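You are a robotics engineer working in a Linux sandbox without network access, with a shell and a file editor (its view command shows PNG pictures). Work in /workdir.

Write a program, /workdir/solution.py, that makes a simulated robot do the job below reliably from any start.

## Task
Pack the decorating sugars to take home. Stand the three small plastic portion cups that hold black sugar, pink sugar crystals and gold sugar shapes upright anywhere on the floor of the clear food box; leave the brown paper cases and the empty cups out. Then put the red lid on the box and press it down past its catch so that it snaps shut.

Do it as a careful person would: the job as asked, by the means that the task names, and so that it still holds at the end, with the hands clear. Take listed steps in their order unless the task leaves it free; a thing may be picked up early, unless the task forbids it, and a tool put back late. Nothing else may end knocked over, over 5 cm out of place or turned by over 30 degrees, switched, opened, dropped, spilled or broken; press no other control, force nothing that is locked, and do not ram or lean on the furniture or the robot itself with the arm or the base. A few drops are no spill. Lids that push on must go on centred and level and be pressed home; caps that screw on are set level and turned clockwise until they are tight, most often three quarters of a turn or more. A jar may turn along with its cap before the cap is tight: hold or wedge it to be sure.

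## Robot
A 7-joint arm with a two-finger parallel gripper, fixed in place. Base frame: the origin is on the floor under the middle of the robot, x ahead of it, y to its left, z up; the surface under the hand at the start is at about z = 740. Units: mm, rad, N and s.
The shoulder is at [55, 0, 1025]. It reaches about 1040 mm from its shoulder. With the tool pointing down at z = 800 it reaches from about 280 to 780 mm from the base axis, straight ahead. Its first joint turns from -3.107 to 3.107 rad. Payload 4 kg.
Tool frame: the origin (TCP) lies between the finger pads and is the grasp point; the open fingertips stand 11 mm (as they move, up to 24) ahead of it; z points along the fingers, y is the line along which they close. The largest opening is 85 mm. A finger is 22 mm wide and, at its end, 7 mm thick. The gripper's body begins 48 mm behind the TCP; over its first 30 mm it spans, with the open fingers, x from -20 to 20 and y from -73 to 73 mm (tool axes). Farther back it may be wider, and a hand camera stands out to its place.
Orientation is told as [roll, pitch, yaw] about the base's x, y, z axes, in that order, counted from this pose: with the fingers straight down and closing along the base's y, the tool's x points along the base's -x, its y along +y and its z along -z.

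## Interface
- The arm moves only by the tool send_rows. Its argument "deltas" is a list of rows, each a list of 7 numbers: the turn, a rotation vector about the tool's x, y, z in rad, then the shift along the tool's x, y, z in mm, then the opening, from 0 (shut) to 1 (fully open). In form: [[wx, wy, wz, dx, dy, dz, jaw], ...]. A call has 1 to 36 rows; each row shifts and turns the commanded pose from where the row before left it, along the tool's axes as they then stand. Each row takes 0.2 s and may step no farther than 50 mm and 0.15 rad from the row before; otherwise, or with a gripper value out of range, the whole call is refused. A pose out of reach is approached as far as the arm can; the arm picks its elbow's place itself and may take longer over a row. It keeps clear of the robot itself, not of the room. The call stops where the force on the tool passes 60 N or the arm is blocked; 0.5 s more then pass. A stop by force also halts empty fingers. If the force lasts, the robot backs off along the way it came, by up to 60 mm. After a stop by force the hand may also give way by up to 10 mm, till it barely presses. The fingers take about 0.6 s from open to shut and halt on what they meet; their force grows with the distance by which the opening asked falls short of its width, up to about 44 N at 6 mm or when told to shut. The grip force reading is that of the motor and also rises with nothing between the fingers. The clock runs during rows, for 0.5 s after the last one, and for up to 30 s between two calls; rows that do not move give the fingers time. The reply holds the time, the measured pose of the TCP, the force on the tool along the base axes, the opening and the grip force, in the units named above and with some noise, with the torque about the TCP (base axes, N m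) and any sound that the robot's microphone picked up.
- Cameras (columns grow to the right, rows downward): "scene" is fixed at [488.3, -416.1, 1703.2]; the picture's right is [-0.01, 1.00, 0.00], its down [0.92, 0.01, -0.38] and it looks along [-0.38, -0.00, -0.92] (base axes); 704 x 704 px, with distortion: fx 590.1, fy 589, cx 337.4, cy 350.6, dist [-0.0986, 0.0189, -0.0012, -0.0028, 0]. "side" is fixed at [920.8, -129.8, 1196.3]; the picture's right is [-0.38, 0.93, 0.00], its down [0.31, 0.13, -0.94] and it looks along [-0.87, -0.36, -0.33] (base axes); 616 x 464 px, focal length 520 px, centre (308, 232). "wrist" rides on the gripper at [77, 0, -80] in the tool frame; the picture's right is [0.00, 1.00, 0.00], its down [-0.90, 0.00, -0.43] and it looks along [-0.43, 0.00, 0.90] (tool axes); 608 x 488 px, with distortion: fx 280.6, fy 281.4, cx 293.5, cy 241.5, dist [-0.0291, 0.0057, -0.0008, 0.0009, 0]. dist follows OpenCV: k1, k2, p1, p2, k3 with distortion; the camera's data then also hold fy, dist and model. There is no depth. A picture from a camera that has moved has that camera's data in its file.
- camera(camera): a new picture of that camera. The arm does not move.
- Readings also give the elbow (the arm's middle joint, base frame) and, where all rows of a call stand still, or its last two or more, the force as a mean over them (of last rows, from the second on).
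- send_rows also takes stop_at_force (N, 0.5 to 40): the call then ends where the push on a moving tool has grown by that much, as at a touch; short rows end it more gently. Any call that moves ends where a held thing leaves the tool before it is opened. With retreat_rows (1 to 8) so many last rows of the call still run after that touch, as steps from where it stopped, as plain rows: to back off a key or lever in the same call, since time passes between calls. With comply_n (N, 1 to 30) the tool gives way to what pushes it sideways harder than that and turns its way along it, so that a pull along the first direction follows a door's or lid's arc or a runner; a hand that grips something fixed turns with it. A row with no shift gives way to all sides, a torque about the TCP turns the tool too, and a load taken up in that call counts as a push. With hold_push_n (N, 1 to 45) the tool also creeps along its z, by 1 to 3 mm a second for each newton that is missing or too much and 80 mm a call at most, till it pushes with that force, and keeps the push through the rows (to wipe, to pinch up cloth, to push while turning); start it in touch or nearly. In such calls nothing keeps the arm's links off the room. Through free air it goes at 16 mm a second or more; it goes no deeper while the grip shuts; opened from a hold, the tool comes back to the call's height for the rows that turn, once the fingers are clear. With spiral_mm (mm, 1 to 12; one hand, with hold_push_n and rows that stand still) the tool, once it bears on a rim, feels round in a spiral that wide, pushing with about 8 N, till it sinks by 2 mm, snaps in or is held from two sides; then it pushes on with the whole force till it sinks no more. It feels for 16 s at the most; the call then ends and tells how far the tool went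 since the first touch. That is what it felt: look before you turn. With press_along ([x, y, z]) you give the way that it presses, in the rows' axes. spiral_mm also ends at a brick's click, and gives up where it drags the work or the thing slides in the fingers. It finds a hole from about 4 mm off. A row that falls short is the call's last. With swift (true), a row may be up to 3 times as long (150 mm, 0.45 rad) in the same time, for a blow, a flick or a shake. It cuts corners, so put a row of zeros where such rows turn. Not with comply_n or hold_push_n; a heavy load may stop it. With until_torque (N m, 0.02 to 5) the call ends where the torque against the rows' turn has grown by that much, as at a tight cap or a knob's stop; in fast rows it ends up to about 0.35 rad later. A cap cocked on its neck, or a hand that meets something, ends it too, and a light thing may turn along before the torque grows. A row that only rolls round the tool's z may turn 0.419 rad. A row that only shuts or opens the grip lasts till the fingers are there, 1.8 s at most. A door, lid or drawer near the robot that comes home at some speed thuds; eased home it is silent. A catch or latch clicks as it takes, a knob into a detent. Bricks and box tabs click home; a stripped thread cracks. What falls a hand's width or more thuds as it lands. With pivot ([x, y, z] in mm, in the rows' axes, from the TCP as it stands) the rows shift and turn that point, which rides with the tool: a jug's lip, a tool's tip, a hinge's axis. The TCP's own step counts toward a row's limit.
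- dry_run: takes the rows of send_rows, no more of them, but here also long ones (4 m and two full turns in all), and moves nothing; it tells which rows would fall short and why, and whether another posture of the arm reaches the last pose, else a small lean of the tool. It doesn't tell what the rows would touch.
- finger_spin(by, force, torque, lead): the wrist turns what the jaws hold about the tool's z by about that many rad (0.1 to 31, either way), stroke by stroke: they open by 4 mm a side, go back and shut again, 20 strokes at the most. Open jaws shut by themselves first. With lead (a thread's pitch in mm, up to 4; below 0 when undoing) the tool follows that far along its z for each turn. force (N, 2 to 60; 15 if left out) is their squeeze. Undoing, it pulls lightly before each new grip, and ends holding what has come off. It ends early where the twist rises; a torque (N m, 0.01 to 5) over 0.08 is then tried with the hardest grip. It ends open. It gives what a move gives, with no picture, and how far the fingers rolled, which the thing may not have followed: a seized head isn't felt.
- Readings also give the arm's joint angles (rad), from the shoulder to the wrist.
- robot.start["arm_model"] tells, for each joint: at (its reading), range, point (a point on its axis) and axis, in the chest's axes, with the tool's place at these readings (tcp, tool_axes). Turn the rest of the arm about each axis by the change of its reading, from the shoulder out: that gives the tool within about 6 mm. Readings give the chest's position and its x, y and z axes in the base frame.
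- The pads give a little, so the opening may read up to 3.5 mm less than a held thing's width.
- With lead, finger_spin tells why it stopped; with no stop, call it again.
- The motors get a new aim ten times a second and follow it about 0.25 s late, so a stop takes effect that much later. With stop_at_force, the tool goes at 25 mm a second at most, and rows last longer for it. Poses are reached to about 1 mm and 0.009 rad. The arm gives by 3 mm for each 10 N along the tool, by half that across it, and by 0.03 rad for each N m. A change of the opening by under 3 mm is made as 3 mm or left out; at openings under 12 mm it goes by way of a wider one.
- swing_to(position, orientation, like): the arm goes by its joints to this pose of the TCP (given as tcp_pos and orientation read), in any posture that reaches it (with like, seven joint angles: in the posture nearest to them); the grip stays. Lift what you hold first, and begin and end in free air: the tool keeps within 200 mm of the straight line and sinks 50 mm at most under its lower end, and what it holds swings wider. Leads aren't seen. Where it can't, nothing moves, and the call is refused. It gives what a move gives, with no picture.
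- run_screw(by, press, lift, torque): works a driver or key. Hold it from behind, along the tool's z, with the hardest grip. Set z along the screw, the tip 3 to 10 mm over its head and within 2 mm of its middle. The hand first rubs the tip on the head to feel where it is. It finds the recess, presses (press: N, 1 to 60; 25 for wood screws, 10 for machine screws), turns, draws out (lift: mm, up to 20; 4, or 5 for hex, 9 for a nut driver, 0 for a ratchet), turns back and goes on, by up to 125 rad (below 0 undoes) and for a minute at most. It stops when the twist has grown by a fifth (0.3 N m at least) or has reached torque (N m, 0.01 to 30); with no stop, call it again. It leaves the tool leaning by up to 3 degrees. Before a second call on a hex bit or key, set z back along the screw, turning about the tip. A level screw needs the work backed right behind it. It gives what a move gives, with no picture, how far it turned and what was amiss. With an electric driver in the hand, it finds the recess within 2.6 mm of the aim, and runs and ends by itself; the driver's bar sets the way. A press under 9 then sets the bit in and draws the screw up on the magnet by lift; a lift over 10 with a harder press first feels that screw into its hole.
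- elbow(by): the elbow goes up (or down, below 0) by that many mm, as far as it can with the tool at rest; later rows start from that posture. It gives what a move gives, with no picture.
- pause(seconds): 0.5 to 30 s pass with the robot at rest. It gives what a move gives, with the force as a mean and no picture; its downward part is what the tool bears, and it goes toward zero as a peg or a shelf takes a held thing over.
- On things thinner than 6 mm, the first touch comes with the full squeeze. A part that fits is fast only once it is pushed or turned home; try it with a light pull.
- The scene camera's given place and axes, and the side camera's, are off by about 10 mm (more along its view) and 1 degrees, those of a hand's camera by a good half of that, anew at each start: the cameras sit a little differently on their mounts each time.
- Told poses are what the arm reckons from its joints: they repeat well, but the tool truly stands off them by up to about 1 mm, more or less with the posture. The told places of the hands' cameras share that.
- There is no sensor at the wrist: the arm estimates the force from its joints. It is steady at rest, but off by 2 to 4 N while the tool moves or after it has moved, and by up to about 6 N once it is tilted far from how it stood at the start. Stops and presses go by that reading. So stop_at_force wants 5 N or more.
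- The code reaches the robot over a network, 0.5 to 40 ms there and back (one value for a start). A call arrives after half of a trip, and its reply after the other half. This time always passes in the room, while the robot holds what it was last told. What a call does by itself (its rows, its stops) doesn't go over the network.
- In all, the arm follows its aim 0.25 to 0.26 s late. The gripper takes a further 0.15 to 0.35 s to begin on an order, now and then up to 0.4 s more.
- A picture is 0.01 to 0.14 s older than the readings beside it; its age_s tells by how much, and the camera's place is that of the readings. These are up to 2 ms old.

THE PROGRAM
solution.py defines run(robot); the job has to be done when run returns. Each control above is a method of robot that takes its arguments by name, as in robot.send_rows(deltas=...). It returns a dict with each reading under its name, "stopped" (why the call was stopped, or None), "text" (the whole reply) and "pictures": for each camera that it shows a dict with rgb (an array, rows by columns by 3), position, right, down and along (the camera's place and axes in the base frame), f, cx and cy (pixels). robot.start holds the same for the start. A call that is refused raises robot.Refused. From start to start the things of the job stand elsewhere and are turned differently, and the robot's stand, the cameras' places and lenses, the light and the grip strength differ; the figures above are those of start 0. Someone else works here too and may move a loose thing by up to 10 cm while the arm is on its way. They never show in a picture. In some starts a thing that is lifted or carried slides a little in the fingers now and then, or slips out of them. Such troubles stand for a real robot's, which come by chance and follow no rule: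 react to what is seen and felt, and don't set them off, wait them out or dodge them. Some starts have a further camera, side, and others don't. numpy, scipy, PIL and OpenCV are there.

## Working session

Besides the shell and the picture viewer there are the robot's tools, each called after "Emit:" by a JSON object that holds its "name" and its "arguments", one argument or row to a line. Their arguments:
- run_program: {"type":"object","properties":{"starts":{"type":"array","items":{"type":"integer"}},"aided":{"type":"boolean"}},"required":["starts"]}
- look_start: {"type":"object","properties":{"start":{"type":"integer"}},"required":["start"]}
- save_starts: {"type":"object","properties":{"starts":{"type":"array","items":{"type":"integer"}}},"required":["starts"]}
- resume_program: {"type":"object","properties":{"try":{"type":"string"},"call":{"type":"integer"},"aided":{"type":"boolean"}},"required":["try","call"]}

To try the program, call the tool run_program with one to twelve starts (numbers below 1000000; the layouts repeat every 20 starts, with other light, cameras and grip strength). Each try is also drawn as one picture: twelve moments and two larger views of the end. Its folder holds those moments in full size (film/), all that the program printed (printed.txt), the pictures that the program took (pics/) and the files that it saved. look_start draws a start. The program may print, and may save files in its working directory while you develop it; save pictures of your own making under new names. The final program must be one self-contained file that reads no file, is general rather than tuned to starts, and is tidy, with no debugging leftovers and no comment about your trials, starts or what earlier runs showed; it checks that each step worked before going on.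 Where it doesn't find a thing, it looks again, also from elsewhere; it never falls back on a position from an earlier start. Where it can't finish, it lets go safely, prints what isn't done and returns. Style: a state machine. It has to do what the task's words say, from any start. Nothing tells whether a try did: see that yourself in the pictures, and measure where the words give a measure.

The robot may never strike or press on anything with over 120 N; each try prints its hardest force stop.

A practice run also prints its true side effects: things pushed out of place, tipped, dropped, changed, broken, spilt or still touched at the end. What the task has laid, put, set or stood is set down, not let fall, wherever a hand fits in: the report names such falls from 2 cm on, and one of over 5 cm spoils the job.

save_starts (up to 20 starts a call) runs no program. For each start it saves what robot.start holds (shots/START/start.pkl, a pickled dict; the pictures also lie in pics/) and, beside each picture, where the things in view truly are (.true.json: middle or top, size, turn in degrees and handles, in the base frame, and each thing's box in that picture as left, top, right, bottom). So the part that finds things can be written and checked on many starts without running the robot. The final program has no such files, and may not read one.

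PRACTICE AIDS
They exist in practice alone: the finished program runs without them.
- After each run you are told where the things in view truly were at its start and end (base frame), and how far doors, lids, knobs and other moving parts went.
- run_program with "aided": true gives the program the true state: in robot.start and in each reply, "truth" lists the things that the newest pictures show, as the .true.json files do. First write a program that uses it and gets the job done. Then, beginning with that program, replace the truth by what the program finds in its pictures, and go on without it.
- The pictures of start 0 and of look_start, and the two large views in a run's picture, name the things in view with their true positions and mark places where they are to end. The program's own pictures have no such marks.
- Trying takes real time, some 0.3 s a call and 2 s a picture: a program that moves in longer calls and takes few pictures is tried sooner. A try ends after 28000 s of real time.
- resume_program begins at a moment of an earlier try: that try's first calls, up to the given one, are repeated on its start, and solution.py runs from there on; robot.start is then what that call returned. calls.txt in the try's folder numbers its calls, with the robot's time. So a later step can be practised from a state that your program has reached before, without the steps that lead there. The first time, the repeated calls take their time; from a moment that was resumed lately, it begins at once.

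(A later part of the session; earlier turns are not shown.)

View /workdir/v/a.png

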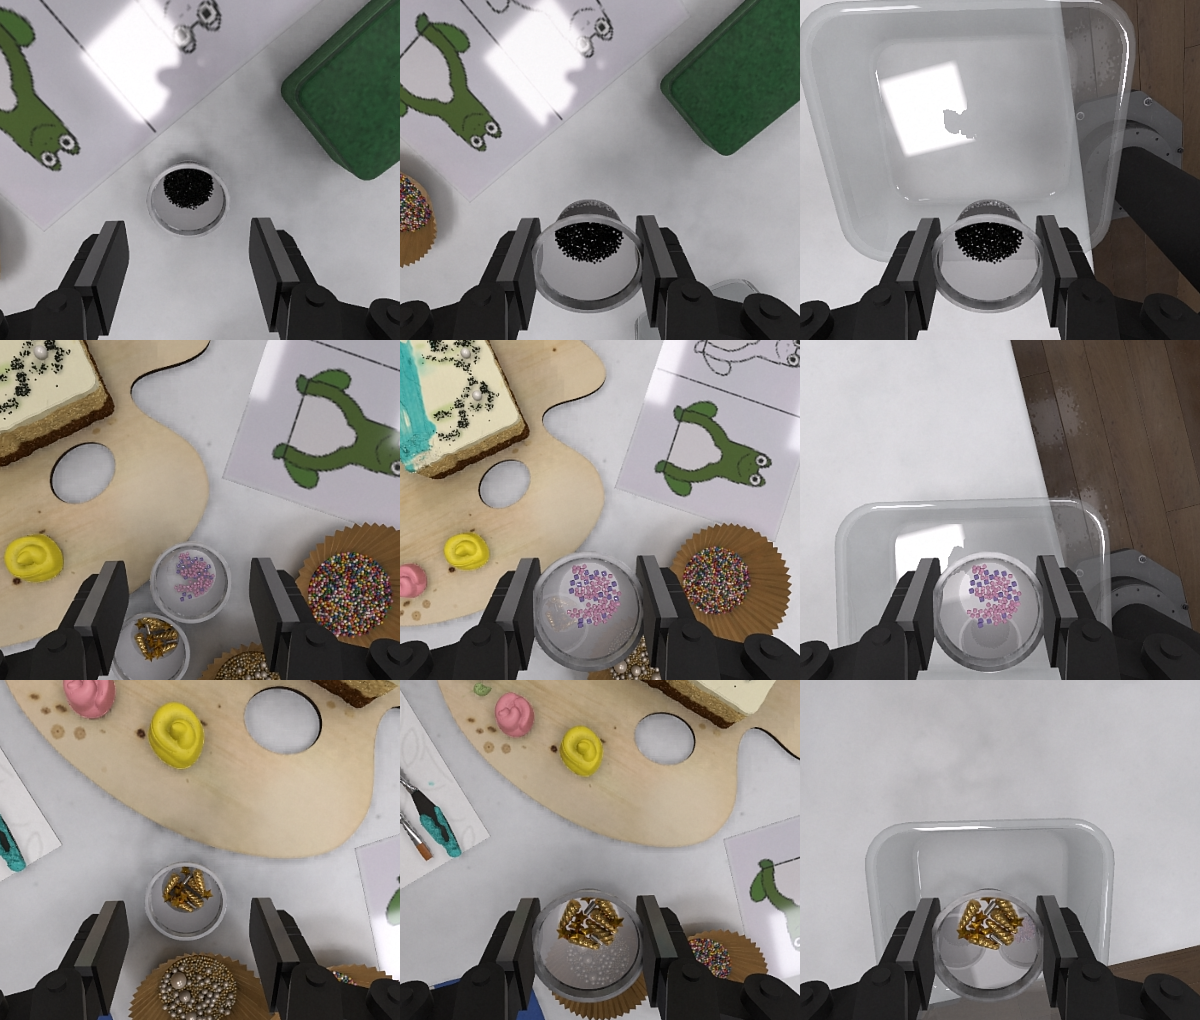

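```bash
cd /workdir && cat build.sh && cat src/a_geom.py src/b_view.py
```

```text
#!/bin/sh
cd /workdir && cat src/a_geom.py src/b_view.py src/c_things.py src/d_arm.py src/e_plan.py src/f_job.py > solution.py && cp solution.py dev/P.py && python3 -c "import solution"
"""Packs the three sugar cups into the food box and snaps the red lid shut.

Lengths are in mm, angles in rad and forces in N, all in the base frame unless a name says otherwise.
"""
from collections import namedtuple

import cv2
import numpy as np
from scipy import ndimage
from scipy.optimize import least_squares
from scipy.spatial.distance import cdist
from scipy.spatial.transform import Rotation

TABLE = 740.0
UP = np.array([0.0, 0.0, 1.0])
HALF_TURN = np.diag([-1.0, -1.0, 1.0, 1.0])

# Shapes are half length, half width and corner radius. A thing's frame lies in the middle of its top.
SUGARS = ("black", "pink", "gold")
CUP_HEIGHT = 30.0
CUP_RADIUS = 21.5
MOUTH_SHAPE = (20.1, 20.1, 20.1)    # where a cup's grey wall meets its bright rim

BOX_SHAPE = (81.2, 71.2, 26.7)
BOX_RIM = TABLE + 68.0
BOX_FLOOR = TABLE + 4.0
BOX_FLANGE = 6.0
BOX_TAPER = 10.0 / 64.0

LID_SHAPE = (84.6, 74.6, 29.0)
LID_ON_TABLE = TABLE + 27.0         # it stands on the tabs at its two ends
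LID_ON_BOX = BOX_RIM + 8.0
LID_SKIRT = 17.0
LID_FILLET = 2.0
LID_RIM_WIDTH = 12.0
LID_RECESS = 4.0                    # how far its plate lies under its rim


# ---------------------------------------------------------------- geometry

def wrap(angle):
    return (angle + np.pi) % (2 * np.pi) - np.pi


def rot(x=0.0, y=0.0, z=0.0):
    return Rotation.from_rotvec([x, y, z]).as_matrix()


def turn_between(a, b):
    """Rotation vector, in the axes of pose a, that turns a into b."""
    return Rotation.from_matrix(a[:3, :3].T @ b[:3, :3]).as_rotvec()


def pose(place=(0.0, 0.0, 0.0), axes=np.eye(3)):
    result = np.eye(4)
    result[:3, :3], result[:3, 3] = axes, place
    return result


def level_pose(xy, z, yaw):
    return pose([xy[0], xy[1], z], rot(z=yaw))


def place_of(frame):
    return frame[:3, 3]


def raised(frame, by):
    return pose(by * UP) @ frame


def yaw_of(frame):
    return np.arctan2(frame[1, 0], frame[0, 0])


def slope_of(frame):
    return np.arccos(np.clip(frame[2, 2], -1, 1))


def carry(frame, points):
    return points @ frame[:3, :3].T + frame[:3, 3]


def gap(a, b):
    """Distance between two poses, seen from above."""
    return float(np.hypot(*(a[:2, 3] - b[:2, 3])))


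def outline(shape, step):
    """Points and outward normals round a rectangle with rounded corners."""
    long, short, radius = shape
    points, normals = [], []
    for quarter, (a, b) in enumerate([(long, short), (short, long)] * 2):
        side = np.arange(radius - b, b - radius, step)
        bend = np.linspace(0, np.pi / 2, int(np.ceil(radius * np.pi / 2 / step)), endpoint=False)
        angle = np.r_[0 * side, bend]
        normal = np.c_[np.cos(angle), np.sin(angle), 0 * angle]
        core = np.c_[0 * angle + a - radius, np.r_[side, 0 * bend + b - radius], 0 * angle]
        axes = rot(z=quarter * np.pi / 2)
        points.append((core + radius * normal) @ axes.T)
        normals.append(normal @ axes.T)
    return np.vstack(points), np.vstack(normals)


def outside(shape, points):
    """Signed distance of points from a rectangle with rounded corners, seen from above."""
    long, short, radius = shape
    a, b = np.abs(points[..., 0]) - long + radius, np.abs(points[..., 1]) - short + radius
    return np.hypot(np.maximum(a, 0), np.maximum(b, 0)) + np.minimum(np.maximum(a, b), 0) - radius


# ---------------------------------------------------------------- pictures

class View:
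    """A white-balanced picture with its camera; mount holds the shift and turn that correct the camera."""

    def __init__(self, picture, mount):
        rgb = picture["rgb"].astype(np.float32)
        paleness = rgb.min(axis=2)
        low, high = np.percentile(paleness, [80, 95])
        self.rgb = rgb / np.maximum(rgb[(paleness >= low) & (paleness <= high)].mean(axis=0), 1)
        self.washed_out = np.mean(paleness > 235) > 0.2
        self.grey = self.rgb.mean(axis=2)
        self.red = self.rgb[..., 0] - self.rgb[..., 1:].mean(axis=2)
        axes = np.array([picture["right"], picture["down"], picture["along"]], float).T
        self.told = pose(picture["position"], Rotation.from_matrix(axes).as_matrix())
        self.focal = np.array([picture["f"], picture.get("fy", picture["f"])])
        self.middle = np.array([picture["cx"], picture["cy"]])
        self.lens = picture.get("dist", np.zeros(5))
        self.mount = mount

    def camera(self, mount=None):
        mount = self.mount if mount is None else mount
        return self.told @ pose(mount[:3], rot(*mount[3:]))

    def project(self, points, mount=None):
        camera = self.camera(mount)
        local = (points - camera[:3, 3]) @ camera[:3, :3]
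        x, y = (np.clip(local[..., i] / np.maximum(local[..., 2], 1), -1.6, 1.6) for i in (0, 1))
        k1, k2, p1, p2, k3 = self.lens
        r = x * x + y * y
        gain = 1 + r * (k1 + r * (k2 + r * k3))
        bent = [x * gain + 2 * p1 * x * y + p2 * (r + 2 * x * x), y * gain + 2 * p2 * x * y + p1 * (r + 2 * y * y)]
        return np.stack(bent, axis=-1) * self.focal + self.middle

    def flatten(self, places, z):
        """The picture as it falls on a grid of places at one height; nan where the camera doesn't see."""
        pixels = self.project(np.dstack([places, np.full(places.shape[:2], z)])).astype(np.float32)
        return cv2.remap(self.rgb, pixels, None, cv2.INTER_LINEAR, borderValue=(np.nan,) * 3)


def grid(centre, half, step):
    ticks = np.arange(-half, half + step / 2, step)
    return np.dstack(np.meshgrid(centre[0] + ticks, centre[1] + ticks))


def sample(image, pixels):
    return ndimage.map_coordinates(image, [pixels[..., 1], pixels[..., 0]], order=1, cval=np.nan)


def correlate(image, kernel):
    return cv2.filter2D(image.astype(np.float32), -1, kernel.astype(np.float32), borderType=cv2.BORDER_CONSTANT)


def edge_directions(grey, blur, faint):
    """Gradient of brightness with every edge stronger than faint (per cell) scaled to about 1."""
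    parts = [ndimage.gaussian_filter(grey, blur, order=order, truncate=3) for order in ((0, 1), (1, 0))]
    length = np.sqrt(parts[0] ** 2 + parts[1] ** 2 + faint ** 2)
    return [np.nan_to_num(part / length) for part in parts]


def outline_score(directions, shape, yaw, step):
    """How well each cell fits as the middle of an outline that is brighter outside than inside."""
    points, normals = (part @ rot(z=yaw).T for part in outline(shape, step / 2))
    half = int(np.abs(points).max() / step) + 2
    cells = np.round(points[:, :2] / step).astype(int) + half
    score = 0
    for axis, direction in enumerate(directions):
        kernel = np.zeros((2 * half + 1, 2 * half + 1))
        np.add.at(kernel, (cells[:, 1], cells[:, 0]), normals[:, axis] / len(points))
        score = score + correlate(direction, kernel)
    return score


def peaks(score, spacing, least):
    """Cells of the local maxima, best first."""
    rows, columns = np.nonzero((score == ndimage.maximum_filter(score, int(spacing) | 1)) & (score > least))
    return sorted(zip(rows, columns), key=lambda cell: -score[cell])


Edges = namedtuple("Edges", "view points pixels across tried")


def trace(view, frame, points, normals, reach, steepness):
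    """Looks up to reach pixels to both sides of a thing's expected outline for the real one."""
    pixels = view.project(carry(frame, points))
    along = view.project(carry(frame, points + np.cross([0, 0, 1], normals))) - pixels
    across = np.c_[along[:, 1], -along[:, 0]] / (np.linalg.norm(along, axis=1)[:, None] + 1e-9)
    across *= np.sign(((view.project(carry(frame, points + normals)) - pixels) * across).sum(axis=1))[:, None]
    steps = np.arange(-reach - 3, reach + 3.01, 0.25)
    slope = steepness(view, pixels[:, None] + steps[:, None] * across[:, None])[:, 12:-12]
    seen = np.isfinite(slope).all(axis=1)
    slope = np.nan_to_num(slope)
    best = slope.argmax(axis=1)
    inner = np.clip(best, 1, slope.shape[1] - 2)
    before, top, after = (slope[np.arange(len(best)), inner + k] for k in (-1, 0, 1))
    offset = steps[12 + inner] + 0.125 * (before - after) / np.minimum(before - 2 * top + after, -1e-9)
    good = seen & (best == inner) & (top > 1)
    return Edges(view, points[good], (pixels + offset[:, None] * across)[good], across[good], len(points))


def misses(edges, frame, mount=None):
    """Distances in pixels between traced edges and the outline of a thing at frame."""
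    return ((edges.view.project(carry(frame, edges.points), mount) - edges.pixels) * edges.across).sum(axis=1)


def rise(profiles):
    """Outward change per pixel along the profiles that trace takes."""
    return 4 * ndimage.gaussian_filter1d(profiles, 3, axis=1, order=1)


def share_on(edges, frame):
    return (np.abs(misses(edges, frame)) < 0.9).sum() / edges.tried


def moved(frame, change):
    """A pose after a shift along its own axes and a turn about them."""
    return frame @ pose(change[:3], rot(*change[3:]))


SLIDE, SLIDE_AND_TURN, FREE = [0, 1], [0, 1, 5], [0, 1, 2, 3, 4, 5]
UNITS = np.array([1, 1, 1, 0.01, 0.01, 0.01])
MOUNT_SPREAD = np.array([10, 10, 10, 2, 2, 2])
Fit = namedtuple("Fit", "frame share edges")


def fit(view, frame, tracer, freedoms, reaches):
    """Moves a pose until a thing's outline lies on the edges in a view; share tells how much of it does."""
    for reach in reaches:
        edges = tracer(view, frame, reach)
        if len(edges.points) < 12:
            return Fit(frame, 0.0, edges)

        def candidate(values, start=frame):
            return moved(start, np.eye(6)[:, freedoms] @ values * UNITS)

        def errors(values):
            return np.r_[misses(edges, candidate(values)), 0.02 * values]

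        frame = candidate(least_squares(errors, np.zeros(len(freedoms)), loss="cauchy", f_scale=reach / 6).x)
    return Fit(frame, share_on(edges, frame), edges)
```

```bash
cd /workdir && cat src/c_things.py src/d_arm.py
```

```text
# ---------------------------------------------------------------- the lid

def trace_lid(view, frame, reach):
    """The lid's silhouette is the shoulder of its rim, or the foot of its skirt on sides that face the camera."""
    points, normals = outline(LID_SHAPE, 3.0)
    sight = carry(np.linalg.inv(frame), view.camera()[:3, 3]) - points
    lean = np.arctan2(-(sight * normals).sum(axis=1), sight[:, 2])[:, None]
    shoulder = points + LID_FILLET * ((np.cos(lean) - 1) * normals + (np.sin(lean) - 1) * UP)
    skirt_shows = lean[:, 0] < 0
    tab_shows = skirt_shows & (np.abs(points[:, 1]) < 40)
    points = np.where(skirt_shows[:, None], points - LID_SKIRT * UP, shoulder)
    return trace(view, frame, points[~tab_shows], normals[~tab_shows], reach,
                 lambda view, pixels: -rise(sample(view.red, pixels)) / 0.03)


def red_mask(rgb):
    red, green, blue = np.moveaxis(np.nan_to_num(rgb), -1, 0)
    return (red > 0.25) & (green < 0.55 * red) & (blue < 0.55 * red) & (green - blue < 0.25 * (red - blue))


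def spot_lid(view, centre, half, z=LID_ON_TABLE):
    """Rough pose of the largest red patch, taken as a level lid; a list, empty if there is none."""
    step = 3.0
    places = grid(centre, half, step)
    labels, _ = ndimage.label(ndimage.binary_opening(red_mask(view.flatten(places, z - 4)), iterations=2))
    areas = np.bincount(labels.ravel(), minlength=2)[1:] * step ** 2
    if areas.max() < 5000:
        return []
    middle, (first, second), degrees = cv2.minAreaRect(places[labels == areas.argmax() + 1].astype(np.float32))
    return [level_pose(middle, z, np.radians(degrees) + (first < second) * np.pi / 2)]


def same_end(frame, other):
    """The pose of a box or lid, turned by half a turn if that brings it nearer to the other pose."""
    return frame if frame[:3, 0] @ other[:3, 0] > 0 else frame @ HALF_TURN


def correct_hand_camera(sightings):
    """Mount of the hand camera, and the lid's pose, that agree best with fits of the lid in several views."""
    edges = [sighting.edges for sighting in sightings]
    frame, mount = sightings[0].frame, np.zeros(6)
    for _ in range(3):
        def unpack(values, start=frame):
            return moved(start, np.r_[values[:2], 0, 0, 0, values[2]] * UNITS), values[3:] * UNITS

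        def errors(values):
            return np.concatenate([misses(e, *unpack(values)) for e in edges] + [values[3:] / MOUNT_SPREAD])

        frame, mount = unpack(least_squares(errors, np.r_[0, 0, 0, mount / UNITS], loss="soft_l1", f_scale=0.5).x)
        for e in edges:
            e.view.mount = mount
        edges = [trace_lid(e.view, frame, 3) for e in edges]
    return mount, frame, min(share_on(e, frame) for e in edges)


def correct_fixed_camera(sightings, frames):
    """Mount of a fixed camera from fits of things in one of its views and the poses that these really have."""
    def errors(values):
        return np.concatenate([misses(sighting.edges, frame, values * UNITS)
                               for sighting, frame in zip(sightings, frames)] + [values / MOUNT_SPREAD])

    return least_squares(errors, np.zeros(6), loss="soft_l1", f_scale=0.5).x * UNITS


# ---------------------------------------------------------------- the box

def box_steepness(view, pixels):
    """The clear plastic darkens a pale ground and lightens a dark one."""
    profiles = sample(view.grey, pixels)
    return rise(profiles) * np.sign(profiles[:, -4:].mean(axis=1, keepdims=True) - 0.55) / 0.006


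def trace_box(view, frame, reach):
    return trace(view, frame, *outline(BOX_SHAPE, 3.0), reach, box_steepness)


def fit_box(view, rough):
    """The rim has an inner edge too, so the fit begins from several places round the rough pose."""
    starts = [(0, 0), (3, 3), (3, -3), (-3, 3), (-3, -3)]
    fits = [fit(view, rough @ pose([x, y, 0]), trace_box, SLIDE_AND_TURN, (4, 2, 2)) for x, y in starts]
    return max(fits, key=lambda found: found.share)


def spot_box(view, centre, half):
    """Rough poses of the best outlines of the box's size that have something pale inside."""
    step = 3.0
    fine = grid(centre, half, step / 2)
    places, rgb = fine[::2, ::2], cv2.GaussianBlur(view.flatten(fine, BOX_RIM), (3, 3), 0)[::2, ::2]
    grey = rgb.mean(axis=2)
    coloured = np.ptp(rgb, axis=2) > 0.2
    usable = ~ndimage.binary_dilation(coloured | (np.abs(grey - 0.55) < 0.08))
    sign = np.sign(np.nan_to_num(grey) - 0.55) * usable
    directions = [part * sign for part in edge_directions(grey, 0.7, 0.008)]
    pale = cv2.blur(((grey > 0.55) & ~coloured).astype(np.float32), (int(110 / step),) * 2)
    yaws = np.radians(np.arange(0, 180, 3))
    scores = np.array([outline_score(directions, BOX_SHAPE, yaw, step) for yaw in yaws])
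    cells = peaks(scores.max(axis=0) * np.clip(pale / 0.4, 0, 1), 200 / step, 0.42)
    return [level_pose(places[cell], BOX_RIM, yaws[scores[:, cell[0], cell[1]].argmax()]) for cell in cells[:3]]


# ---------------------------------------------------------------- the cups

def trace_cup(view, frame, reach):
    return trace(view, frame, *outline(MOUTH_SHAPE, 2.0), reach,
                 lambda view, pixels: rise(sample(view.grey, pixels)) / 0.01)


def sugar_mask(rgb, sugar):
    red, green, blue = np.moveaxis(np.nan_to_num(rgb, nan=1.0), -1, 0)
    if sugar == "black":
        return np.maximum(red, green) < 0.35
    if sugar == "pink":
        return (blue - green > 0.03) & (red - green > 0.04) & (green > 0.6 * red)
    return (blue < 0.72 * red) & (green - blue > 0.4 * (red - blue)) & (green < 0.92 * red) & (red > 0.25)


def spot_cups(view, centre, half, sugar, floor=TABLE):
    """Rough poses of the pale, cup-sized rims over a floor that have this sugar on their bottom, best first."""
    step = 1.0 if half < 200 else 1.5
    places = grid(centre, half, step)
    grey = view.flatten(places, floor + CUP_HEIGHT).mean(axis=2)
    rings = outline_score(edge_directions(grey, 0.9 / step, 0.008 * step), MOUTH_SHAPE, 0, step)
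    bottom, circle = grid((0, 0), 12, 1.5), outline((CUP_RADIUS,) * 3, 4.0)[0][None, :, :2]
    disc = np.hypot(bottom[..., 0], bottom[..., 1]) <= 12
    found = []
    for cell in peaks(rings, 25 / step, 0.5):
        filled = sugar_mask(view.flatten(places[cell] + bottom, floor + 6)[disc], sugar).mean()
        rim = view.flatten(places[cell] + circle, floor + CUP_HEIGHT)[0]
        pale = np.mean((rim.min(axis=1) > 0.55) & (np.ptp(rim, axis=1) < 0.17))
        found.append((rings[cell] * min(1, filled / 0.5) * min(1, pale / 0.7), places[cell]))
    found.sort(key=lambda entry: -entry[0])
    return [level_pose(xy, floor + CUP_HEIGHT, 0) for score, xy in found[:3] if score > 0.55]


def measure_cup(view, centre, half, sugar, floor=TABLE):
    """Pose of the rim of the upright cup with this sugar in a close view, or None."""
    for rough in spot_cups(view, centre, half, sugar, floor):
        found = fit(view, rough, trace_cup, SLIDE, (3, 2))
        if found.share > 0.5:
            return found.frame
    return None


def clutter_near(view, centre):
    """Places round a cup that the fingers must shun (paper cases, the lid), and others that they had better."""
    places = grid(centre, 70, 2.0)
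    rgb = np.nan_to_num(view.flatten(places, TABLE + CUP_HEIGHT), nan=1.0)
    coloured = rgb.min(axis=2) < 0.62 * rgb.max(axis=2)
    warm = coloured & (rgb[..., 0] > rgb[..., 1]) & (rgb[..., 0] > rgb[..., 2])
    beyond = np.hypot(*(places - centre[:2]).transpose(2, 0, 1)) > CUP_RADIUS
    return [places[ndimage.binary_opening(mask, np.ones((3, 3))) & beyond]
            for mask in (warm, coloured | (rgb.max(axis=2) < 0.3))]


# ---------------------------------------------------------------- the arm

SHOULDER = np.array([60.0, 0.0, 1025.0])
WRIST_TO_TCP = 310.0
FINGERS_DOWN = np.diag([-1.0, 1.0, -1.0])
HAND_CAMERA = np.array([77.0, 0.0, -80.0])
FINGERTIP = 24.0            # ahead of the TCP, with the fingers nearly shut
OPEN = 85.0
ROW_TIME = 0.2


class Stopped(Exception):
    """A move ended early."""


class GiveUp(Exception):
    """The job can't be finished."""


def azimuth(place):
    return np.arctan2(place[1] - SHOULDER[1], place[0] - SHOULDER[0])


def hand_pose(place, heading, tilt=0.0):
    """Tool pose with the camera on the heading's side; with tilt the fingers point that way too."""
    return pose(place, rot(z=heading + np.pi) @ rot(y=tilt) @ FINGERS_DOWN)


def polar(tool):
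    """Azimuth, radius and height of the tool about the shoulder, the twist of the last joint, and the lean."""
    place, axes = place_of(tool), tool[:3, :3] @ FINGERS_DOWN
    yaw = np.arctan2(axes[1, 0] - axes[0, 1], axes[0, 0] + axes[1, 1])
    lean = Rotation.from_matrix(rot(z=-yaw) @ axes).as_rotvec()[:2]
    twist = wrap(yaw - azimuth(place) - np.pi)
    return np.array([azimuth(place), np.hypot(*(place - SHOULDER)[:2]), place[2], twist, *lean])


def from_polar(values):
    angle, radius, z, twist, *lean = values
    place = [SHOULDER[0] + radius * np.cos(angle), SHOULDER[1] + radius * np.sin(angle), z]
    return pose(place, rot(z=angle + np.pi + twist) @ rot(*lean) @ FINGERS_DOWN)


def reachable(*tools):
    for tool in tools:
        wrist = place_of(tool) - WRIST_TO_TCP * tool[:3, 2] - SHOULDER
        _, radius, _, twist, *_ = polar(tool)
        if not (262 < np.linalg.norm(wrist) < 718 and np.hypot(*wrist[:2]) > 150 and radius > 170
                and abs(twist) < 2.65):
            return False
    return True


class Arm:
    def __init__(self, robot):
        self.robot = robot
        self.jaw = OPEN
        self.read(robot.start)

    def read(self, reply):
        self.reply = reply
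        self.tool = pose(reply["tcp_pos"], Rotation.from_euler("xyz", reply["orientation"]).as_matrix() @ FINGERS_DOWN)

    def send(self, poses, rest, feel):
        """Runs through poses, one a row. With feel it stops at a touch of that force and tells whether it did."""
        rows, before = [], self.tool
        for after in poses:
            shift = before[:3, :3].T @ (place_of(after) - place_of(before))
            rows.append([*turn_between(before, after), *shift, self.jaw / OPEN])
            before = after
        rows += [[0, 0, 0, 0, 0, 0, self.jaw / OPEN]] * rest
        options = {"stop_at_force": feel} if feel else {}
        for first in range(0, len(rows), 36):
            self.read(self.robot.send_rows(deltas=np.array(rows[first:first + 36], float).tolist(), **options))
            reason = self.reply["stopped"]
            if reason and feel and "force" in reason:
                return True
            if reason:
                raise Stopped(reason)
        return False

    def glide(self, *goals, speed=80.0, spin=0.3, rest=1, feel=None):
        """Straight lines from goal to goal."""
        poses, before = [], self.tool
        for goal in goals:
            shift, turn = place_of(goal) - place_of(before), turn_between(before, goal)
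            count = int(max(np.linalg.norm(shift) / speed, np.linalg.norm(turn) / spin) / ROW_TIME) + 1
            poses += [pose(place_of(before) + part * shift, before[:3, :3] @ rot(*(part * turn)))
                      for part in np.arange(1, count + 1) / count]
            before = goal
        return self.send(poses, rest, feel)

    def settle(self, goal, tolerance=0.8):
        """Repeats a short move until the tool stands at the goal."""
        for _ in range(3):
            off = np.linalg.norm(place_of(goal) - place_of(self.tool))
            if max(off, 100 * np.linalg.norm(turn_between(self.tool, goal))) < tolerance:
                return
            self.glide(goal)
        if np.linalg.norm(place_of(goal) - place_of(self.tool)) > 3:
            raise Stopped("the arm fell short of its goal")

    def swing(self, goal, speed=220.0, spin=0.7):
        """A long move round the shoulder that eases in and out and keeps the last joint within its range."""
        start, end = polar(self.tool), polar(goal)
        joint = self.reply["joint angles"][6]
        start[3] = joint + wrap(start[3] - joint)
        change = end - start
        length = np.linalg.norm([change[0] * max(start[1], end[1]), change[1], change[2]])
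        angle = np.linalg.norm([change[0] + change[3], change[4], change[5]])
        count = int(max(length / speed, angle / spin) / ROW_TIME) + 1
        legs = count // 33 + 1
        ticks = np.arange(1, -(-count // legs) + 3)
        parts = np.cumsum(np.minimum(np.minimum(ticks, ticks[::-1]), 3))
        for leg in range(legs):
            self.send([from_polar(start + (leg + part) / legs * change) for part in parts / parts[-1]], 1, None)

    def rise_to(self, z, **options):
        if self.tool[2, 3] < z - 2:
            self.glide(raised(self.tool, z - self.tool[2, 3]), **options)

    def grip(self, width):
        self.jaw = width
        self.send([], 2, None)
        return self.reply["opening"]
```

```bash
cd /workdir && cat src/e_plan.py src/f_job.py
```

```text
# ---------------------------------------------------------------- where the hand goes

CUP_APPROACH, CUP_NEAR, CUP_HOLD, CUP_RELEASE = 52.0, 44.0, 40.4, 48.0      # openings of the fingers
CUP_GRIP_HEIGHT = CUP_HEIGHT + 3.0
CARRY_HEIGHT = BOX_RIM + 62.0
SLOTS = np.array([[-10.0, 25.0], [-10.0, -25.0], [38.0, 0.0]])              # for the cups, in the box's frame

LID_APPROACH = 24.0
LID_PINCH = LID_RIM_WIDTH / 2 - LID_SHAPE[0]
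HOOK_TILT = 0.21


def viewpoint(xy, height, twist=0.0, aside=0.0):
    """Tool pose that shows a place to the hand camera from about that height, or None."""
    for change in (0, 0.4, -0.4, 0.8, -0.8, 1.3, -1.3, 1.9, -1.9):
        for tilt in (0.25, 0.12, 0.0, 0.4, 0.55):
            tool = hand_pose([xy[0], xy[1], TABLE + 20], azimuth(xy) + twist + change, tilt)
            sight = tool[:3, :3] @ [-np.sin(0.25), 0, np.cos(0.25)]
            tool = pose(-sight * (height - TABLE - 20)) @ tool @ pose([0, aside, 0] - HAND_CAMERA)
            if reachable(tool):
                return tool
    return None


def hand_points(opening):
    """Points on the outside of the fingers, their links, the palm and the camera, in the tool's frame."""
    tip = np.interp(opening, [25, 42, 55, 85], [24, 22.3, 20, 11])
    up = np.array([0, 10, 19, 24, 33, 42, 51, 60, 70])
    out = np.interp(up, [19, 24, 51], [8, 17, 31]) + opening / 2
    wide = np.interp(up, [19, 24, 51], [11, 14, 20])
    points = [np.c_[across * wide, side * out, tip - up] for across in (-1, -0.5, 0, 0.5, 1) for side in (-1, 1)]
    points += [[[x, side * opening / 2, tip - up] for x in (-11, 0, 11) for side in (-1, 1) for up in (0, 10)]]
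    points += [[[x, y, -65] for x in (60, 95) for y in (-45, 0, 45)]]
    return np.vstack(points)


def room_beside(points, places, top):
    """Least distance from each set of points to posts that stand at the places and end at a height."""
    if len(places) == 0:
        return np.full(points.shape[:-2], np.inf)
    sideways = cdist(points.reshape(-1, 3)[:, :2], places).min(axis=1).reshape(points.shape[:-1])
    return np.where(points[..., 2] > top + 3, np.inf, sideways).min(axis=-1)


def room_outside_box(points, box):
    local = carry(np.linalg.inv(box), points)
    return np.maximum(outside(BOX_SHAPE, local), local[..., 2]).min(axis=-1)


def room_inside_box(local):
    """Least distance of each set of points, given in the box's frame, from its walls."""
    sideways = -outside(BOX_SHAPE, local) - BOX_FLANGE + BOX_TAPER * np.minimum(local[..., 2], 0)
    return np.maximum(sideways, local[..., 2]).min(axis=-1)


def plan_grasp(cup, other_cups, clutter, box):
    """Score and tool pose of the grasp that leaves the fingers most room and leans the hand least."""
    place, top = place_of(cup) + (CUP_GRIP_HEIGHT - CUP_HEIGHT) * UP, TABLE + CUP_HEIGHT
    hand = hand_points(CUP_APPROACH)
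    best = (-np.inf, None)
    for twist in np.radians(np.arange(-100, 101, 5)):
        for tilt in np.arange(0, 0.56, 0.05):
            tool = hand_pose(place, azimuth(place) + twist, tilt)
            if reachable(tool, raised(tool, CARRY_HEIGHT - place[2])):
                points = carry(tool, hand)
                room = min(room_beside(points, other_cups, top) - CUP_RADIUS, room_beside(points, clutter[0], top),
                           room_beside(points, clutter[1], top) + 4, room_outside_box(points, box), 10)
                best = max(best, (room - 8 * tilt - 0.3 * abs(twist), tool), key=lambda option: option[0])
                break
    return best


def plan_release(tilt, box, packed):
    """Tool pose, in the box's frame, that stands a cup clear of the walls and the packed cups, or None."""
    spots = grid((0, 0), 46, 2.0).reshape(-1, 2)
    spots = np.c_[spots, np.full(len(spots), BOX_FLOOR + CUP_GRIP_HEIGHT - BOX_RIM)]
    cups = np.array([cup[:2, 3] for cup in packed]).reshape(-1, 2)
    cup_room = np.minimum(room_inside_box(spots[:, None] - CUP_GRIP_HEIGHT * UP) - 17,
                          room_beside(spots[:, None], cups, 0) - 2 * CUP_RADIUS)
    spots, cup_room = spots[cup_room > 0], cup_room[cup_room > 0]
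    free = [slot for slot in SLOTS if all(np.hypot(*(slot - cup)) > 25 for cup in cups)]
    astray = np.hypot(*(spots[:, :2] - (free or SLOTS)[0]).T)
    options = []
    for heading in np.radians(np.arange(0, 360, 15)):
        points = carry(hand_pose([0, 0, 0], heading, tilt), hand_points(CUP_RELEASE)) + spots[:, None]
        room = np.minimum.reduce([cup_room, room_inside_box(points),
                                  room_beside(points, cups, BOX_FLOOR + CUP_HEIGHT - BOX_RIM) - CUP_RADIUS])
        scores = np.where(room > 0.5, np.minimum(room, 6) - 0.2 * astray, -np.inf)
        for index in np.argsort(-scores)[:30]:
            local = hand_pose(spots[index], heading, tilt)
            tool = box @ local
            if np.isfinite(scores[index]) and reachable(tool, raised(tool, CARRY_HEIGHT - tool[2, 3])):
                options.append((scores[index] - 0.3 * abs(polar(tool)[3]), local))
                break
    return max(options, key=lambda option: option[0])[1] if options else None


def hook_pose(box, beyond, above, tilt):
    """Pose of the lid, far end down by tilt, with that end so far beyond and above its seat on the box."""
    hinge = np.array([LID_SHAPE[0] - 2, 0, BOX_RIM - LID_ON_BOX])
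    return box @ pose([hinge[0] + beyond, 0, above], rot(y=tilt)) @ pose(-hinge)


def staging_pose(box):
    """Pose of the held lid that covers only the box's far half, so that the hand camera sees both."""
    return hook_pose(box, 85, 42, 0)


def plan_pinch(lid, box):
    """The lid and the box, each with the end first that suits the arm, and the tool's pose in the lid's frame."""
    options = []
    for lid_end in (lid, lid @ HALF_TURN):
        for heading in (np.pi / 2, -np.pi / 2):
            pinch = hand_pose([LID_PINCH, 0, FINGERTIP - LID_RECESS], heading)
            pick = lid_end @ pinch
            room = room_outside_box(carry(pick, hand_points(LID_APPROACH)), box)
            for box_end in (box, box @ HALF_TURN):
                path = [staging_pose(box_end), hook_pose(box_end, 20, 25, HOOK_TILT), hook_pose(box_end, -10, 0, 0)]
                tools = [pick, raised(pick, 100)] + [frame @ pinch for frame in path]
                twists = np.array([polar(tool)[3] for tool in tools])
                if reachable(*tools):
                    turn = abs(twists[0] - twists[2] + polar(pick)[0] - polar(tools[2])[0])
                    cost = turn + np.abs(twists).max() + max(0, 8 - room)
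                    options.append((cost, lid_end, box_end, pinch))
    return min(options, key=lambda option: option[0])[1:] if options else None


# ---------------------------------------------------------------- the job

HIGH, CLOSE, VERY_CLOSE = TABLE + 410.0, TABLE + 280.0, TABLE + 215.0       # heights of the hand camera
ROOM = np.array([300.0, 0.0])
TRIES = {"calibrate": 4, "find_box": 12, "find_cups": 10, "pick_cup": 10, "pinch_lid": 12, "seat_lid": 8,
         "press_lid": 4, "recover": 14}


class Job:
    """A state machine: each state is a method that returns the next one, or None at the end."""

    def __init__(self, robot):
        self.robot, self.arm = robot, Arm(robot)
        self.mounts = {camera: np.zeros(6) for camera in robot.start["pictures"]}
        self.fixed = [camera for camera in self.mounts if camera != "wrist"]
        self.calibrated = False
        self.box = self.lid = None
        self.box_is_faint = False   # the hand camera is too bright to see the box
        self.cups = {}              # sugar: last known pose of the cups on the table
        self.packed = {}            # sugar: pose in the box's frame
        self.sugar = self.grasp = self.release = None
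        self.lid_in_hand = None     # the lid's pose in the tool's frame
        self.holding = None
        self.shut = False

    def run(self):
        state, visits = self.calibrate, {}
        while state:
            name = state.__name__
            visits[name] = visits.get(name, 0) + 1
            if visits[name] > TRIES.get(name, 30):
                raise GiveUp(f"{name.replace('_', ' ')} failed too often")
            print(f"{self.arm.reply['clock']:6.1f} s  {name}")
            try:
                state = state()
            except (Stopped, self.robot.Refused) as trouble:
                print("          stopped:", str(trouble)[:90])
                state = self.recover

    # ---- looking

    def picture(self, camera="wrist"):
        return View(self.robot.camera(camera=camera)["pictures"][camera], self.mounts[camera])

    def travel(self, tool):
        """Goes to a pose in free air, making height before the way there and losing it after."""
        arm = self.arm
        if gap(tool, arm.tool) > 60:
            arm.rise_to(CARRY_HEIGHT, speed=150)
        arm.swing(tool)

    def look(self, xy, height, twist=0.0, aside=0.0):
        """A view of a place with the hand camera, or None if the arm can't get there."""
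        tool = viewpoint(xy, height, twist, aside)
        if tool is None:
            return None
        self.arm.jaw = OPEN
        self.travel(tool)
        return self.picture()

    def leads(self, spot, last_seen):
        """Places where a thing may be: where it was, where the fixed cameras show it, then all over the table."""
        if last_seen is not None:
            yield last_seen[:2, 3]
        for camera in self.fixed:
            for rough in spot(self.picture(camera), ROOM, 900):
                yield rough[:2, 3]
        known = [frame for frame in (self.box, self.lid) if frame is not None]
        middle = azimuth(place_of(known[0])) if known else 0.0
        for turn in (0, 0.6, -0.6, 1.2, -1.2, 1.8, -1.8):
            for radius in (400, 700):
                if abs(middle + turn) < 2.4:
                    yield from_polar([middle + turn, radius, 0, 0, 0, 0])[:2, 3]

    def search(self, spot, last_seen):
        """Yields rough poses of a thing that the hand camera sees from high above, where nothing is in its way."""
        for xy in self.leads(spot, last_seen):
            self.arm.rise_to(min(HIGH - 100, self.arm.tool[2, 3] + 60), speed=150)
            view = self.look(xy, HIGH)
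            if view is not None:
                yield from spot(view, xy, 300)[:2]

    def measure_box(self, view, near, half):
        """Takes the box's pose from a view, if it shows there, and tells whether it did."""
        for rough in spot_box(view, near[:2, 3], half)[:1]:
            found = fit_box(view, rough)
            print("          box", np.round(place_of(found.frame), 1), round(np.degrees(yaw_of(found.frame)), 1), round(found.share, 2))
            if found.share > 0.65:
                self.box = same_end(found.frame, near)
                return True
        return False

    def count_packed(self, view):
        found = {sugar: measure_cup(view, self.box[:2, 3], 85, sugar, BOX_FLOOR) for sugar in SUGARS}
        local = {sugar: np.linalg.inv(self.box) @ cup for sugar, cup in found.items() if cup is not None}
        self.packed = {sugar: cup for sugar, cup in local.items() if outside(BOX_SHAPE, place_of(cup)) < -20}
        print("          packed", {s: np.round(c[:2, 3], 1).tolist() for s, c in self.packed.items()})

    # ---- states

    def calibrate(self):
        """Corrects the hand camera's mount from views of the lid."""
        self.mounts["wrist"] = np.zeros(6)
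        self.arm.rise_to(HIGH - 80, speed=150)
        for rough in self.search(spot_lid, self.lid):
            self.lid, sightings = rough, []
            for height, twist, aside in ((HIGH, 0, 0), (CLOSE - 30, 1.5, 50), (CLOSE - 30, 0, -50),
                                         (CLOSE - 30, -1.5, 50)):
                view = self.look(rough[:2, 3], height, twist, aside)
                for seen in spot_lid(view, rough[:2, 3], 240) if view else []:
                    sightings.append(fit(view, same_end(seen, rough), trace_lid, SLIDE_AND_TURN, (12, 6)))
            if len(sightings) < 3:
                continue
            mount, self.lid, share = correct_hand_camera(sightings)
            print("          mount", np.round(mount / UNITS, 2), np.round(place_of(self.lid), 1), round(np.degrees(yaw_of(self.lid)), 1), round(share, 2))
            if share < 0.6:
                return self.calibrate
            self.mounts["wrist"], self.calibrated = mount, True
            return self.find_box
        raise GiveUp("the lid wasn't found")

    def find_box(self):
        """Measures the box and sees which cups stand in it."""
        first = self.box is None
        known = [] if first else [self.box]
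        for rough in (frame for source in (known, self.search(spot_box, self.box)) for frame in source):
            view = self.look(rough[:2, 3], CLOSE)
            if view and self.measure_box(view, rough if first else same_end(rough, self.box), 210):
                break
        else:
            raise GiveUp("the box wasn't found")
        if first and self.box[:2, 0] @ (self.box[:2, 3] - SHOULDER[:2]) < 0:
            self.box = self.box @ HALF_TURN
        self.count_packed(view)
        return self.pinch_lid if len(self.packed) == len(SUGARS) else self.find_cups

    def find_cups(self):
        """Looks closely at the next cup and its neighbours and chooses the one with most room to grasp."""
        wanted = [sugar for sugar in SUGARS if sugar not in self.packed]
        self.cups = {sugar: cup for sugar, cup in self.cups.items() if sugar in wanted}
        known = list(self.cups.values())[:1]
        sought = next(iter(self.cups), wanted[0])

        def spot(view, centre, half):
            return spot_cups(view, centre, half, sought)

        for rough in (frame for source in (known, self.search(spot, self.cups.get(sought))) for frame in source):
            if outside(BOX_SHAPE, place_of(np.linalg.inv(self.box) @ rough)) < 0:
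                continue
            view = self.look(rough[:2, 3], VERY_CLOSE)
            seen = {sugar: measure_cup(view, rough[:2, 3], 170, sugar) for sugar in wanted} if view else {}
            if seen.get(sought) is not None:
                break
        else:
            raise GiveUp(f"the cup of {sought} sugar wasn't found standing upright")
        self.cups.update({sugar: cup for sugar, cup in seen.items() if cup is not None})
        plans = []
        for sugar, cup in seen.items():
            if cup is not None and (gap(cup, rough) < 100 or sugar == sought):
                others = [other[:2, 3] for name, other in self.cups.items() if name != sugar]
                plans.append((*plan_grasp(cup, others, clutter_near(view, place_of(cup)), self.box), sugar))
        score, self.grasp, self.sugar = max(plans, key=lambda plan: plan[0])
        if self.grasp is None:
            raise GiveUp(f"the cup of {sought} sugar is out of reach")
        print("          grasp", self.sugar, round(score, 1), np.round(polar(self.grasp), 2))
        self.release = plan_release(slope_of(self.grasp @ pose(axes=FINGERS_DOWN)), self.box, self.packed.values())
        if self.release is None:
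            raise GiveUp(f"the cup of {self.sugar} sugar has no place in the box that the hand reaches")
        print("          release", np.round(place_of(self.release), 1), np.round(polar(self.box @ self.release), 2))
        return self.pick_cup

    def pick_cup(self):
        arm, cup = self.arm, self.cups[self.sugar]
        arm.jaw = CUP_APPROACH
        arm.swing(raised(self.grasp, 50))
        now = measure_cup(self.picture(), cup[:2, 3], 45, self.sugar)
        print("          again", None if now is None else np.round(place_of(now) - place_of(cup), 1))
        if now is None or gap(now, cup) > 4:
            return self.find_cups
        grasp = pose(place_of(now) - place_of(cup)) @ self.grasp
        arm.glide(raised(grasp, 25))
        arm.glide(grasp, speed=50)
        arm.settle(grasp)
        arm.grip(CUP_NEAR)
        self.holding = "cup"
        print("          grip", arm.grip(CUP_HOLD), arm.reply["finger_force"])
        arm.glide(raised(grasp, 8), speed=25, rest=0)
        arm.rise_to(CARRY_HEIGHT, speed=80)
        self.picture()
        return self.carry_cup

    def carry_cup(self):
        arm = self.arm
        goal = self.box @ self.release
        arm.swing(raised(goal, CARRY_HEIGHT - goal[2, 3]), speed=150, spin=0.55)
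        view = self.picture()
        found = fit_box(view, self.box)
        print("          hover", np.round(place_of(found.frame) - place_of(self.box), 1), round(found.share, 2), arm.reply["opening"], arm.reply["finger_force"])
        return self.stand_cup

    def stand_cup(self):
        arm = self.arm
        goal = self.box @ self.release
        arm.glide(raised(goal, 35))
        arm.glide(raised(goal, 6), speed=50)
        arm.glide(goal, speed=20)
        arm.grip(CUP_RELEASE)
        self.holding = None
        arm.glide(raised(goal, 30), speed=50, rest=0)
        arm.rise_to(CARRY_HEIGHT)
        return self.find_box

    def pinch_lid(self):
        arm = self.arm
        known = [self.lid]
        for rough in (frame for source in (known, self.search(spot_lid, self.lid)) for frame in source):
            view = self.look(rough[:2, 3], CLOSE)
            fits = [fit(view, seen, trace_lid, SLIDE_AND_TURN, (12, 6, 2))
                    for seen in (spot_lid(view, rough[:2, 3], 240) if view else [])]
            if fits and fits[0].share > 0.7:
                self.lid = fits[0].frame
                break
        else:
            raise GiveUp("the lid wasn't found")
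        plan = plan_pinch(self.lid, self.box)
        if plan is None:
            raise GiveUp("the lid is out of reach")
        self.lid, box, pinch = plan
        if box[:3, 0] @ self.box[:3, 0] < 0:
            self.box, self.packed = box, {sugar: HALF_TURN @ cup for sugar, cup in self.packed.items()}
        arm.jaw = LID_APPROACH
        arm.swing(raised(self.lid @ pinch, 90))
        now = fit(self.picture(), self.lid, trace_lid, SLIDE_AND_TURN, (6, 2))
        print("          again", np.round(place_of(now.frame) - place_of(self.lid), 1), round(now.share, 2))
        if now.share < 0.4:
            return self.pinch_lid
        self.lid = now.frame
        tool = self.lid @ pinch
        arm.glide(raised(tool, 10))
        arm.settle(raised(tool, 10))
        arm.glide(raised(tool, -5), speed=10, feel=5)
        print("          touch", np.round(place_of(arm.tool) - place_of(tool), 1))
        arm.glide(raised(arm.tool, -1.5), rest=0)
        self.holding = "lid"
        if abs(arm.grip(0) - LID_RIM_WIDTH) > 3:
            return self.recover
        self.lid_in_hand = np.linalg.inv(arm.tool) @ self.lid
        return self.carry_lid

    def carry_lid(self):
        arm = self.arm
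        goal = staging_pose(self.box) @ np.linalg.inv(self.lid_in_hand)
        arm.rise_to(goal[2, 3], speed=50)
        arm.swing(goal, speed=100, spin=0.35)
        return self.seat_lid

    def seat_lid(self):
        arm = self.arm
        view = self.picture()
        held = fit(view, arm.tool @ self.lid_in_hand, trace_lid, FREE, (12, 6, 2))
        change = np.linalg.inv(arm.tool @ self.lid_in_hand) @ held.frame
        print("          held", np.round(place_of(change), 1), np.round(np.degrees(turn_between(np.eye(4), change)), 2), round(held.share, 2))
        found = fit_box(view, self.box)
        print("          box", np.round(place_of(np.linalg.inv(self.box) @ found.frame), 1), round(np.degrees(yaw_of(np.linalg.inv(self.box) @ found.frame)), 2), round(found.share, 2))
        self.lid_in_hand = np.linalg.inv(arm.tool) @ held.frame
        if found.share > 0.3:
            self.box = found.frame

        def tool(beyond, above, tilt):
            return hook_pose(self.box, beyond, above, tilt) @ np.linalg.inv(self.lid_in_hand)

        arm.glide(tool(20, 28, HOOK_TILT))
        arm.glide(tool(20, 3, HOOK_TILT), tool(6, 3, HOOK_TILT), speed=35)
        arm.glide(tool(-1, 3, HOOK_TILT), speed=20)
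        levelling = [tool(-7 + 6 * part, 3, part * HOOK_TILT) for part in np.linspace(1, 0, 14)[1:]]
        touched = arm.glide(*levelling, tool(-7, -3, 0), speed=20, feel=6)
        self.lid = arm.tool @ self.lid_in_hand
        print("          seat", touched, np.round(place_of(self.lid), 1), round(np.degrees(slope_of(self.lid)), 1))
        if self.lid[2, 3] > LID_ON_BOX + 3:
            raise GiveUp("not seated")
        arm.grip(LID_APPROACH)
        self.holding = None
        arm.rise_to(CARRY_HEIGHT + 10)
        return self.press_lid

    def press_lid(self):
        arm = self.arm
        view = self.look(self.lid[:2, 3], CLOSE + 30, polar(arm.tool)[3])
        found = fit(view, self.lid, trace_lid, FREE, (8, 4, 2))
        print("          lid", np.round(place_of(found.frame), 1), round(np.degrees(slope_of(found.frame)), 1), round(found.share, 2))
        self.lid = found.frame
        arm.jaw = 0
        tool = from_polar([*polar(self.lid)[:2], LID_ON_BOX - LID_RECESS + FINGERTIP, polar(arm.tool)[3], 0, 0])
        arm.swing(raised(tool, 20))
        arm.glide(raised(tool, -6), speed=12, feel=5)
        print("          touch", round(arm.tool[2, 3] - tool[2, 3], 1))
        rest = arm.reply["force"][2]
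        for _ in range(24):
            arm.glide(raised(arm.tool, -1.5), rest=2)
            if "snap" in str(arm.reply.get("heard")):
                self.shut = True
                break
            if arm.reply["force"][2] > 52:
                break
        print("          pressed", self.shut, arm.reply["force"][2], round(arm.tool[2, 3] - tool[2, 3], 1))
        arm.rise_to(CARRY_HEIGHT + 20)
        view = self.look(self.lid[:2, 3], CLOSE + 30, polar(arm.tool)[3])
        found = fit(view, self.lid, trace_lid, FREE, (8, 4, 2))
        print("          lid", np.round(place_of(found.frame), 1), round(np.degrees(slope_of(found.frame)), 1), round(found.share, 2))
        return None

    def recover(self):
        arm = self.arm
        if self.holding == "lid" and arm.reply["opening"] > 5:
            raise GiveUp("stopped with the lid in hand")
        self.holding = None
        arm.rise_to(CARRY_HEIGHT + 10)
        return self.find_box if self.calibrated else self.calibrate


def run(robot):
    job = Job(robot)
    try:
        job.run()
    except GiveUp as reason:
        print("Not done:", reason)
```

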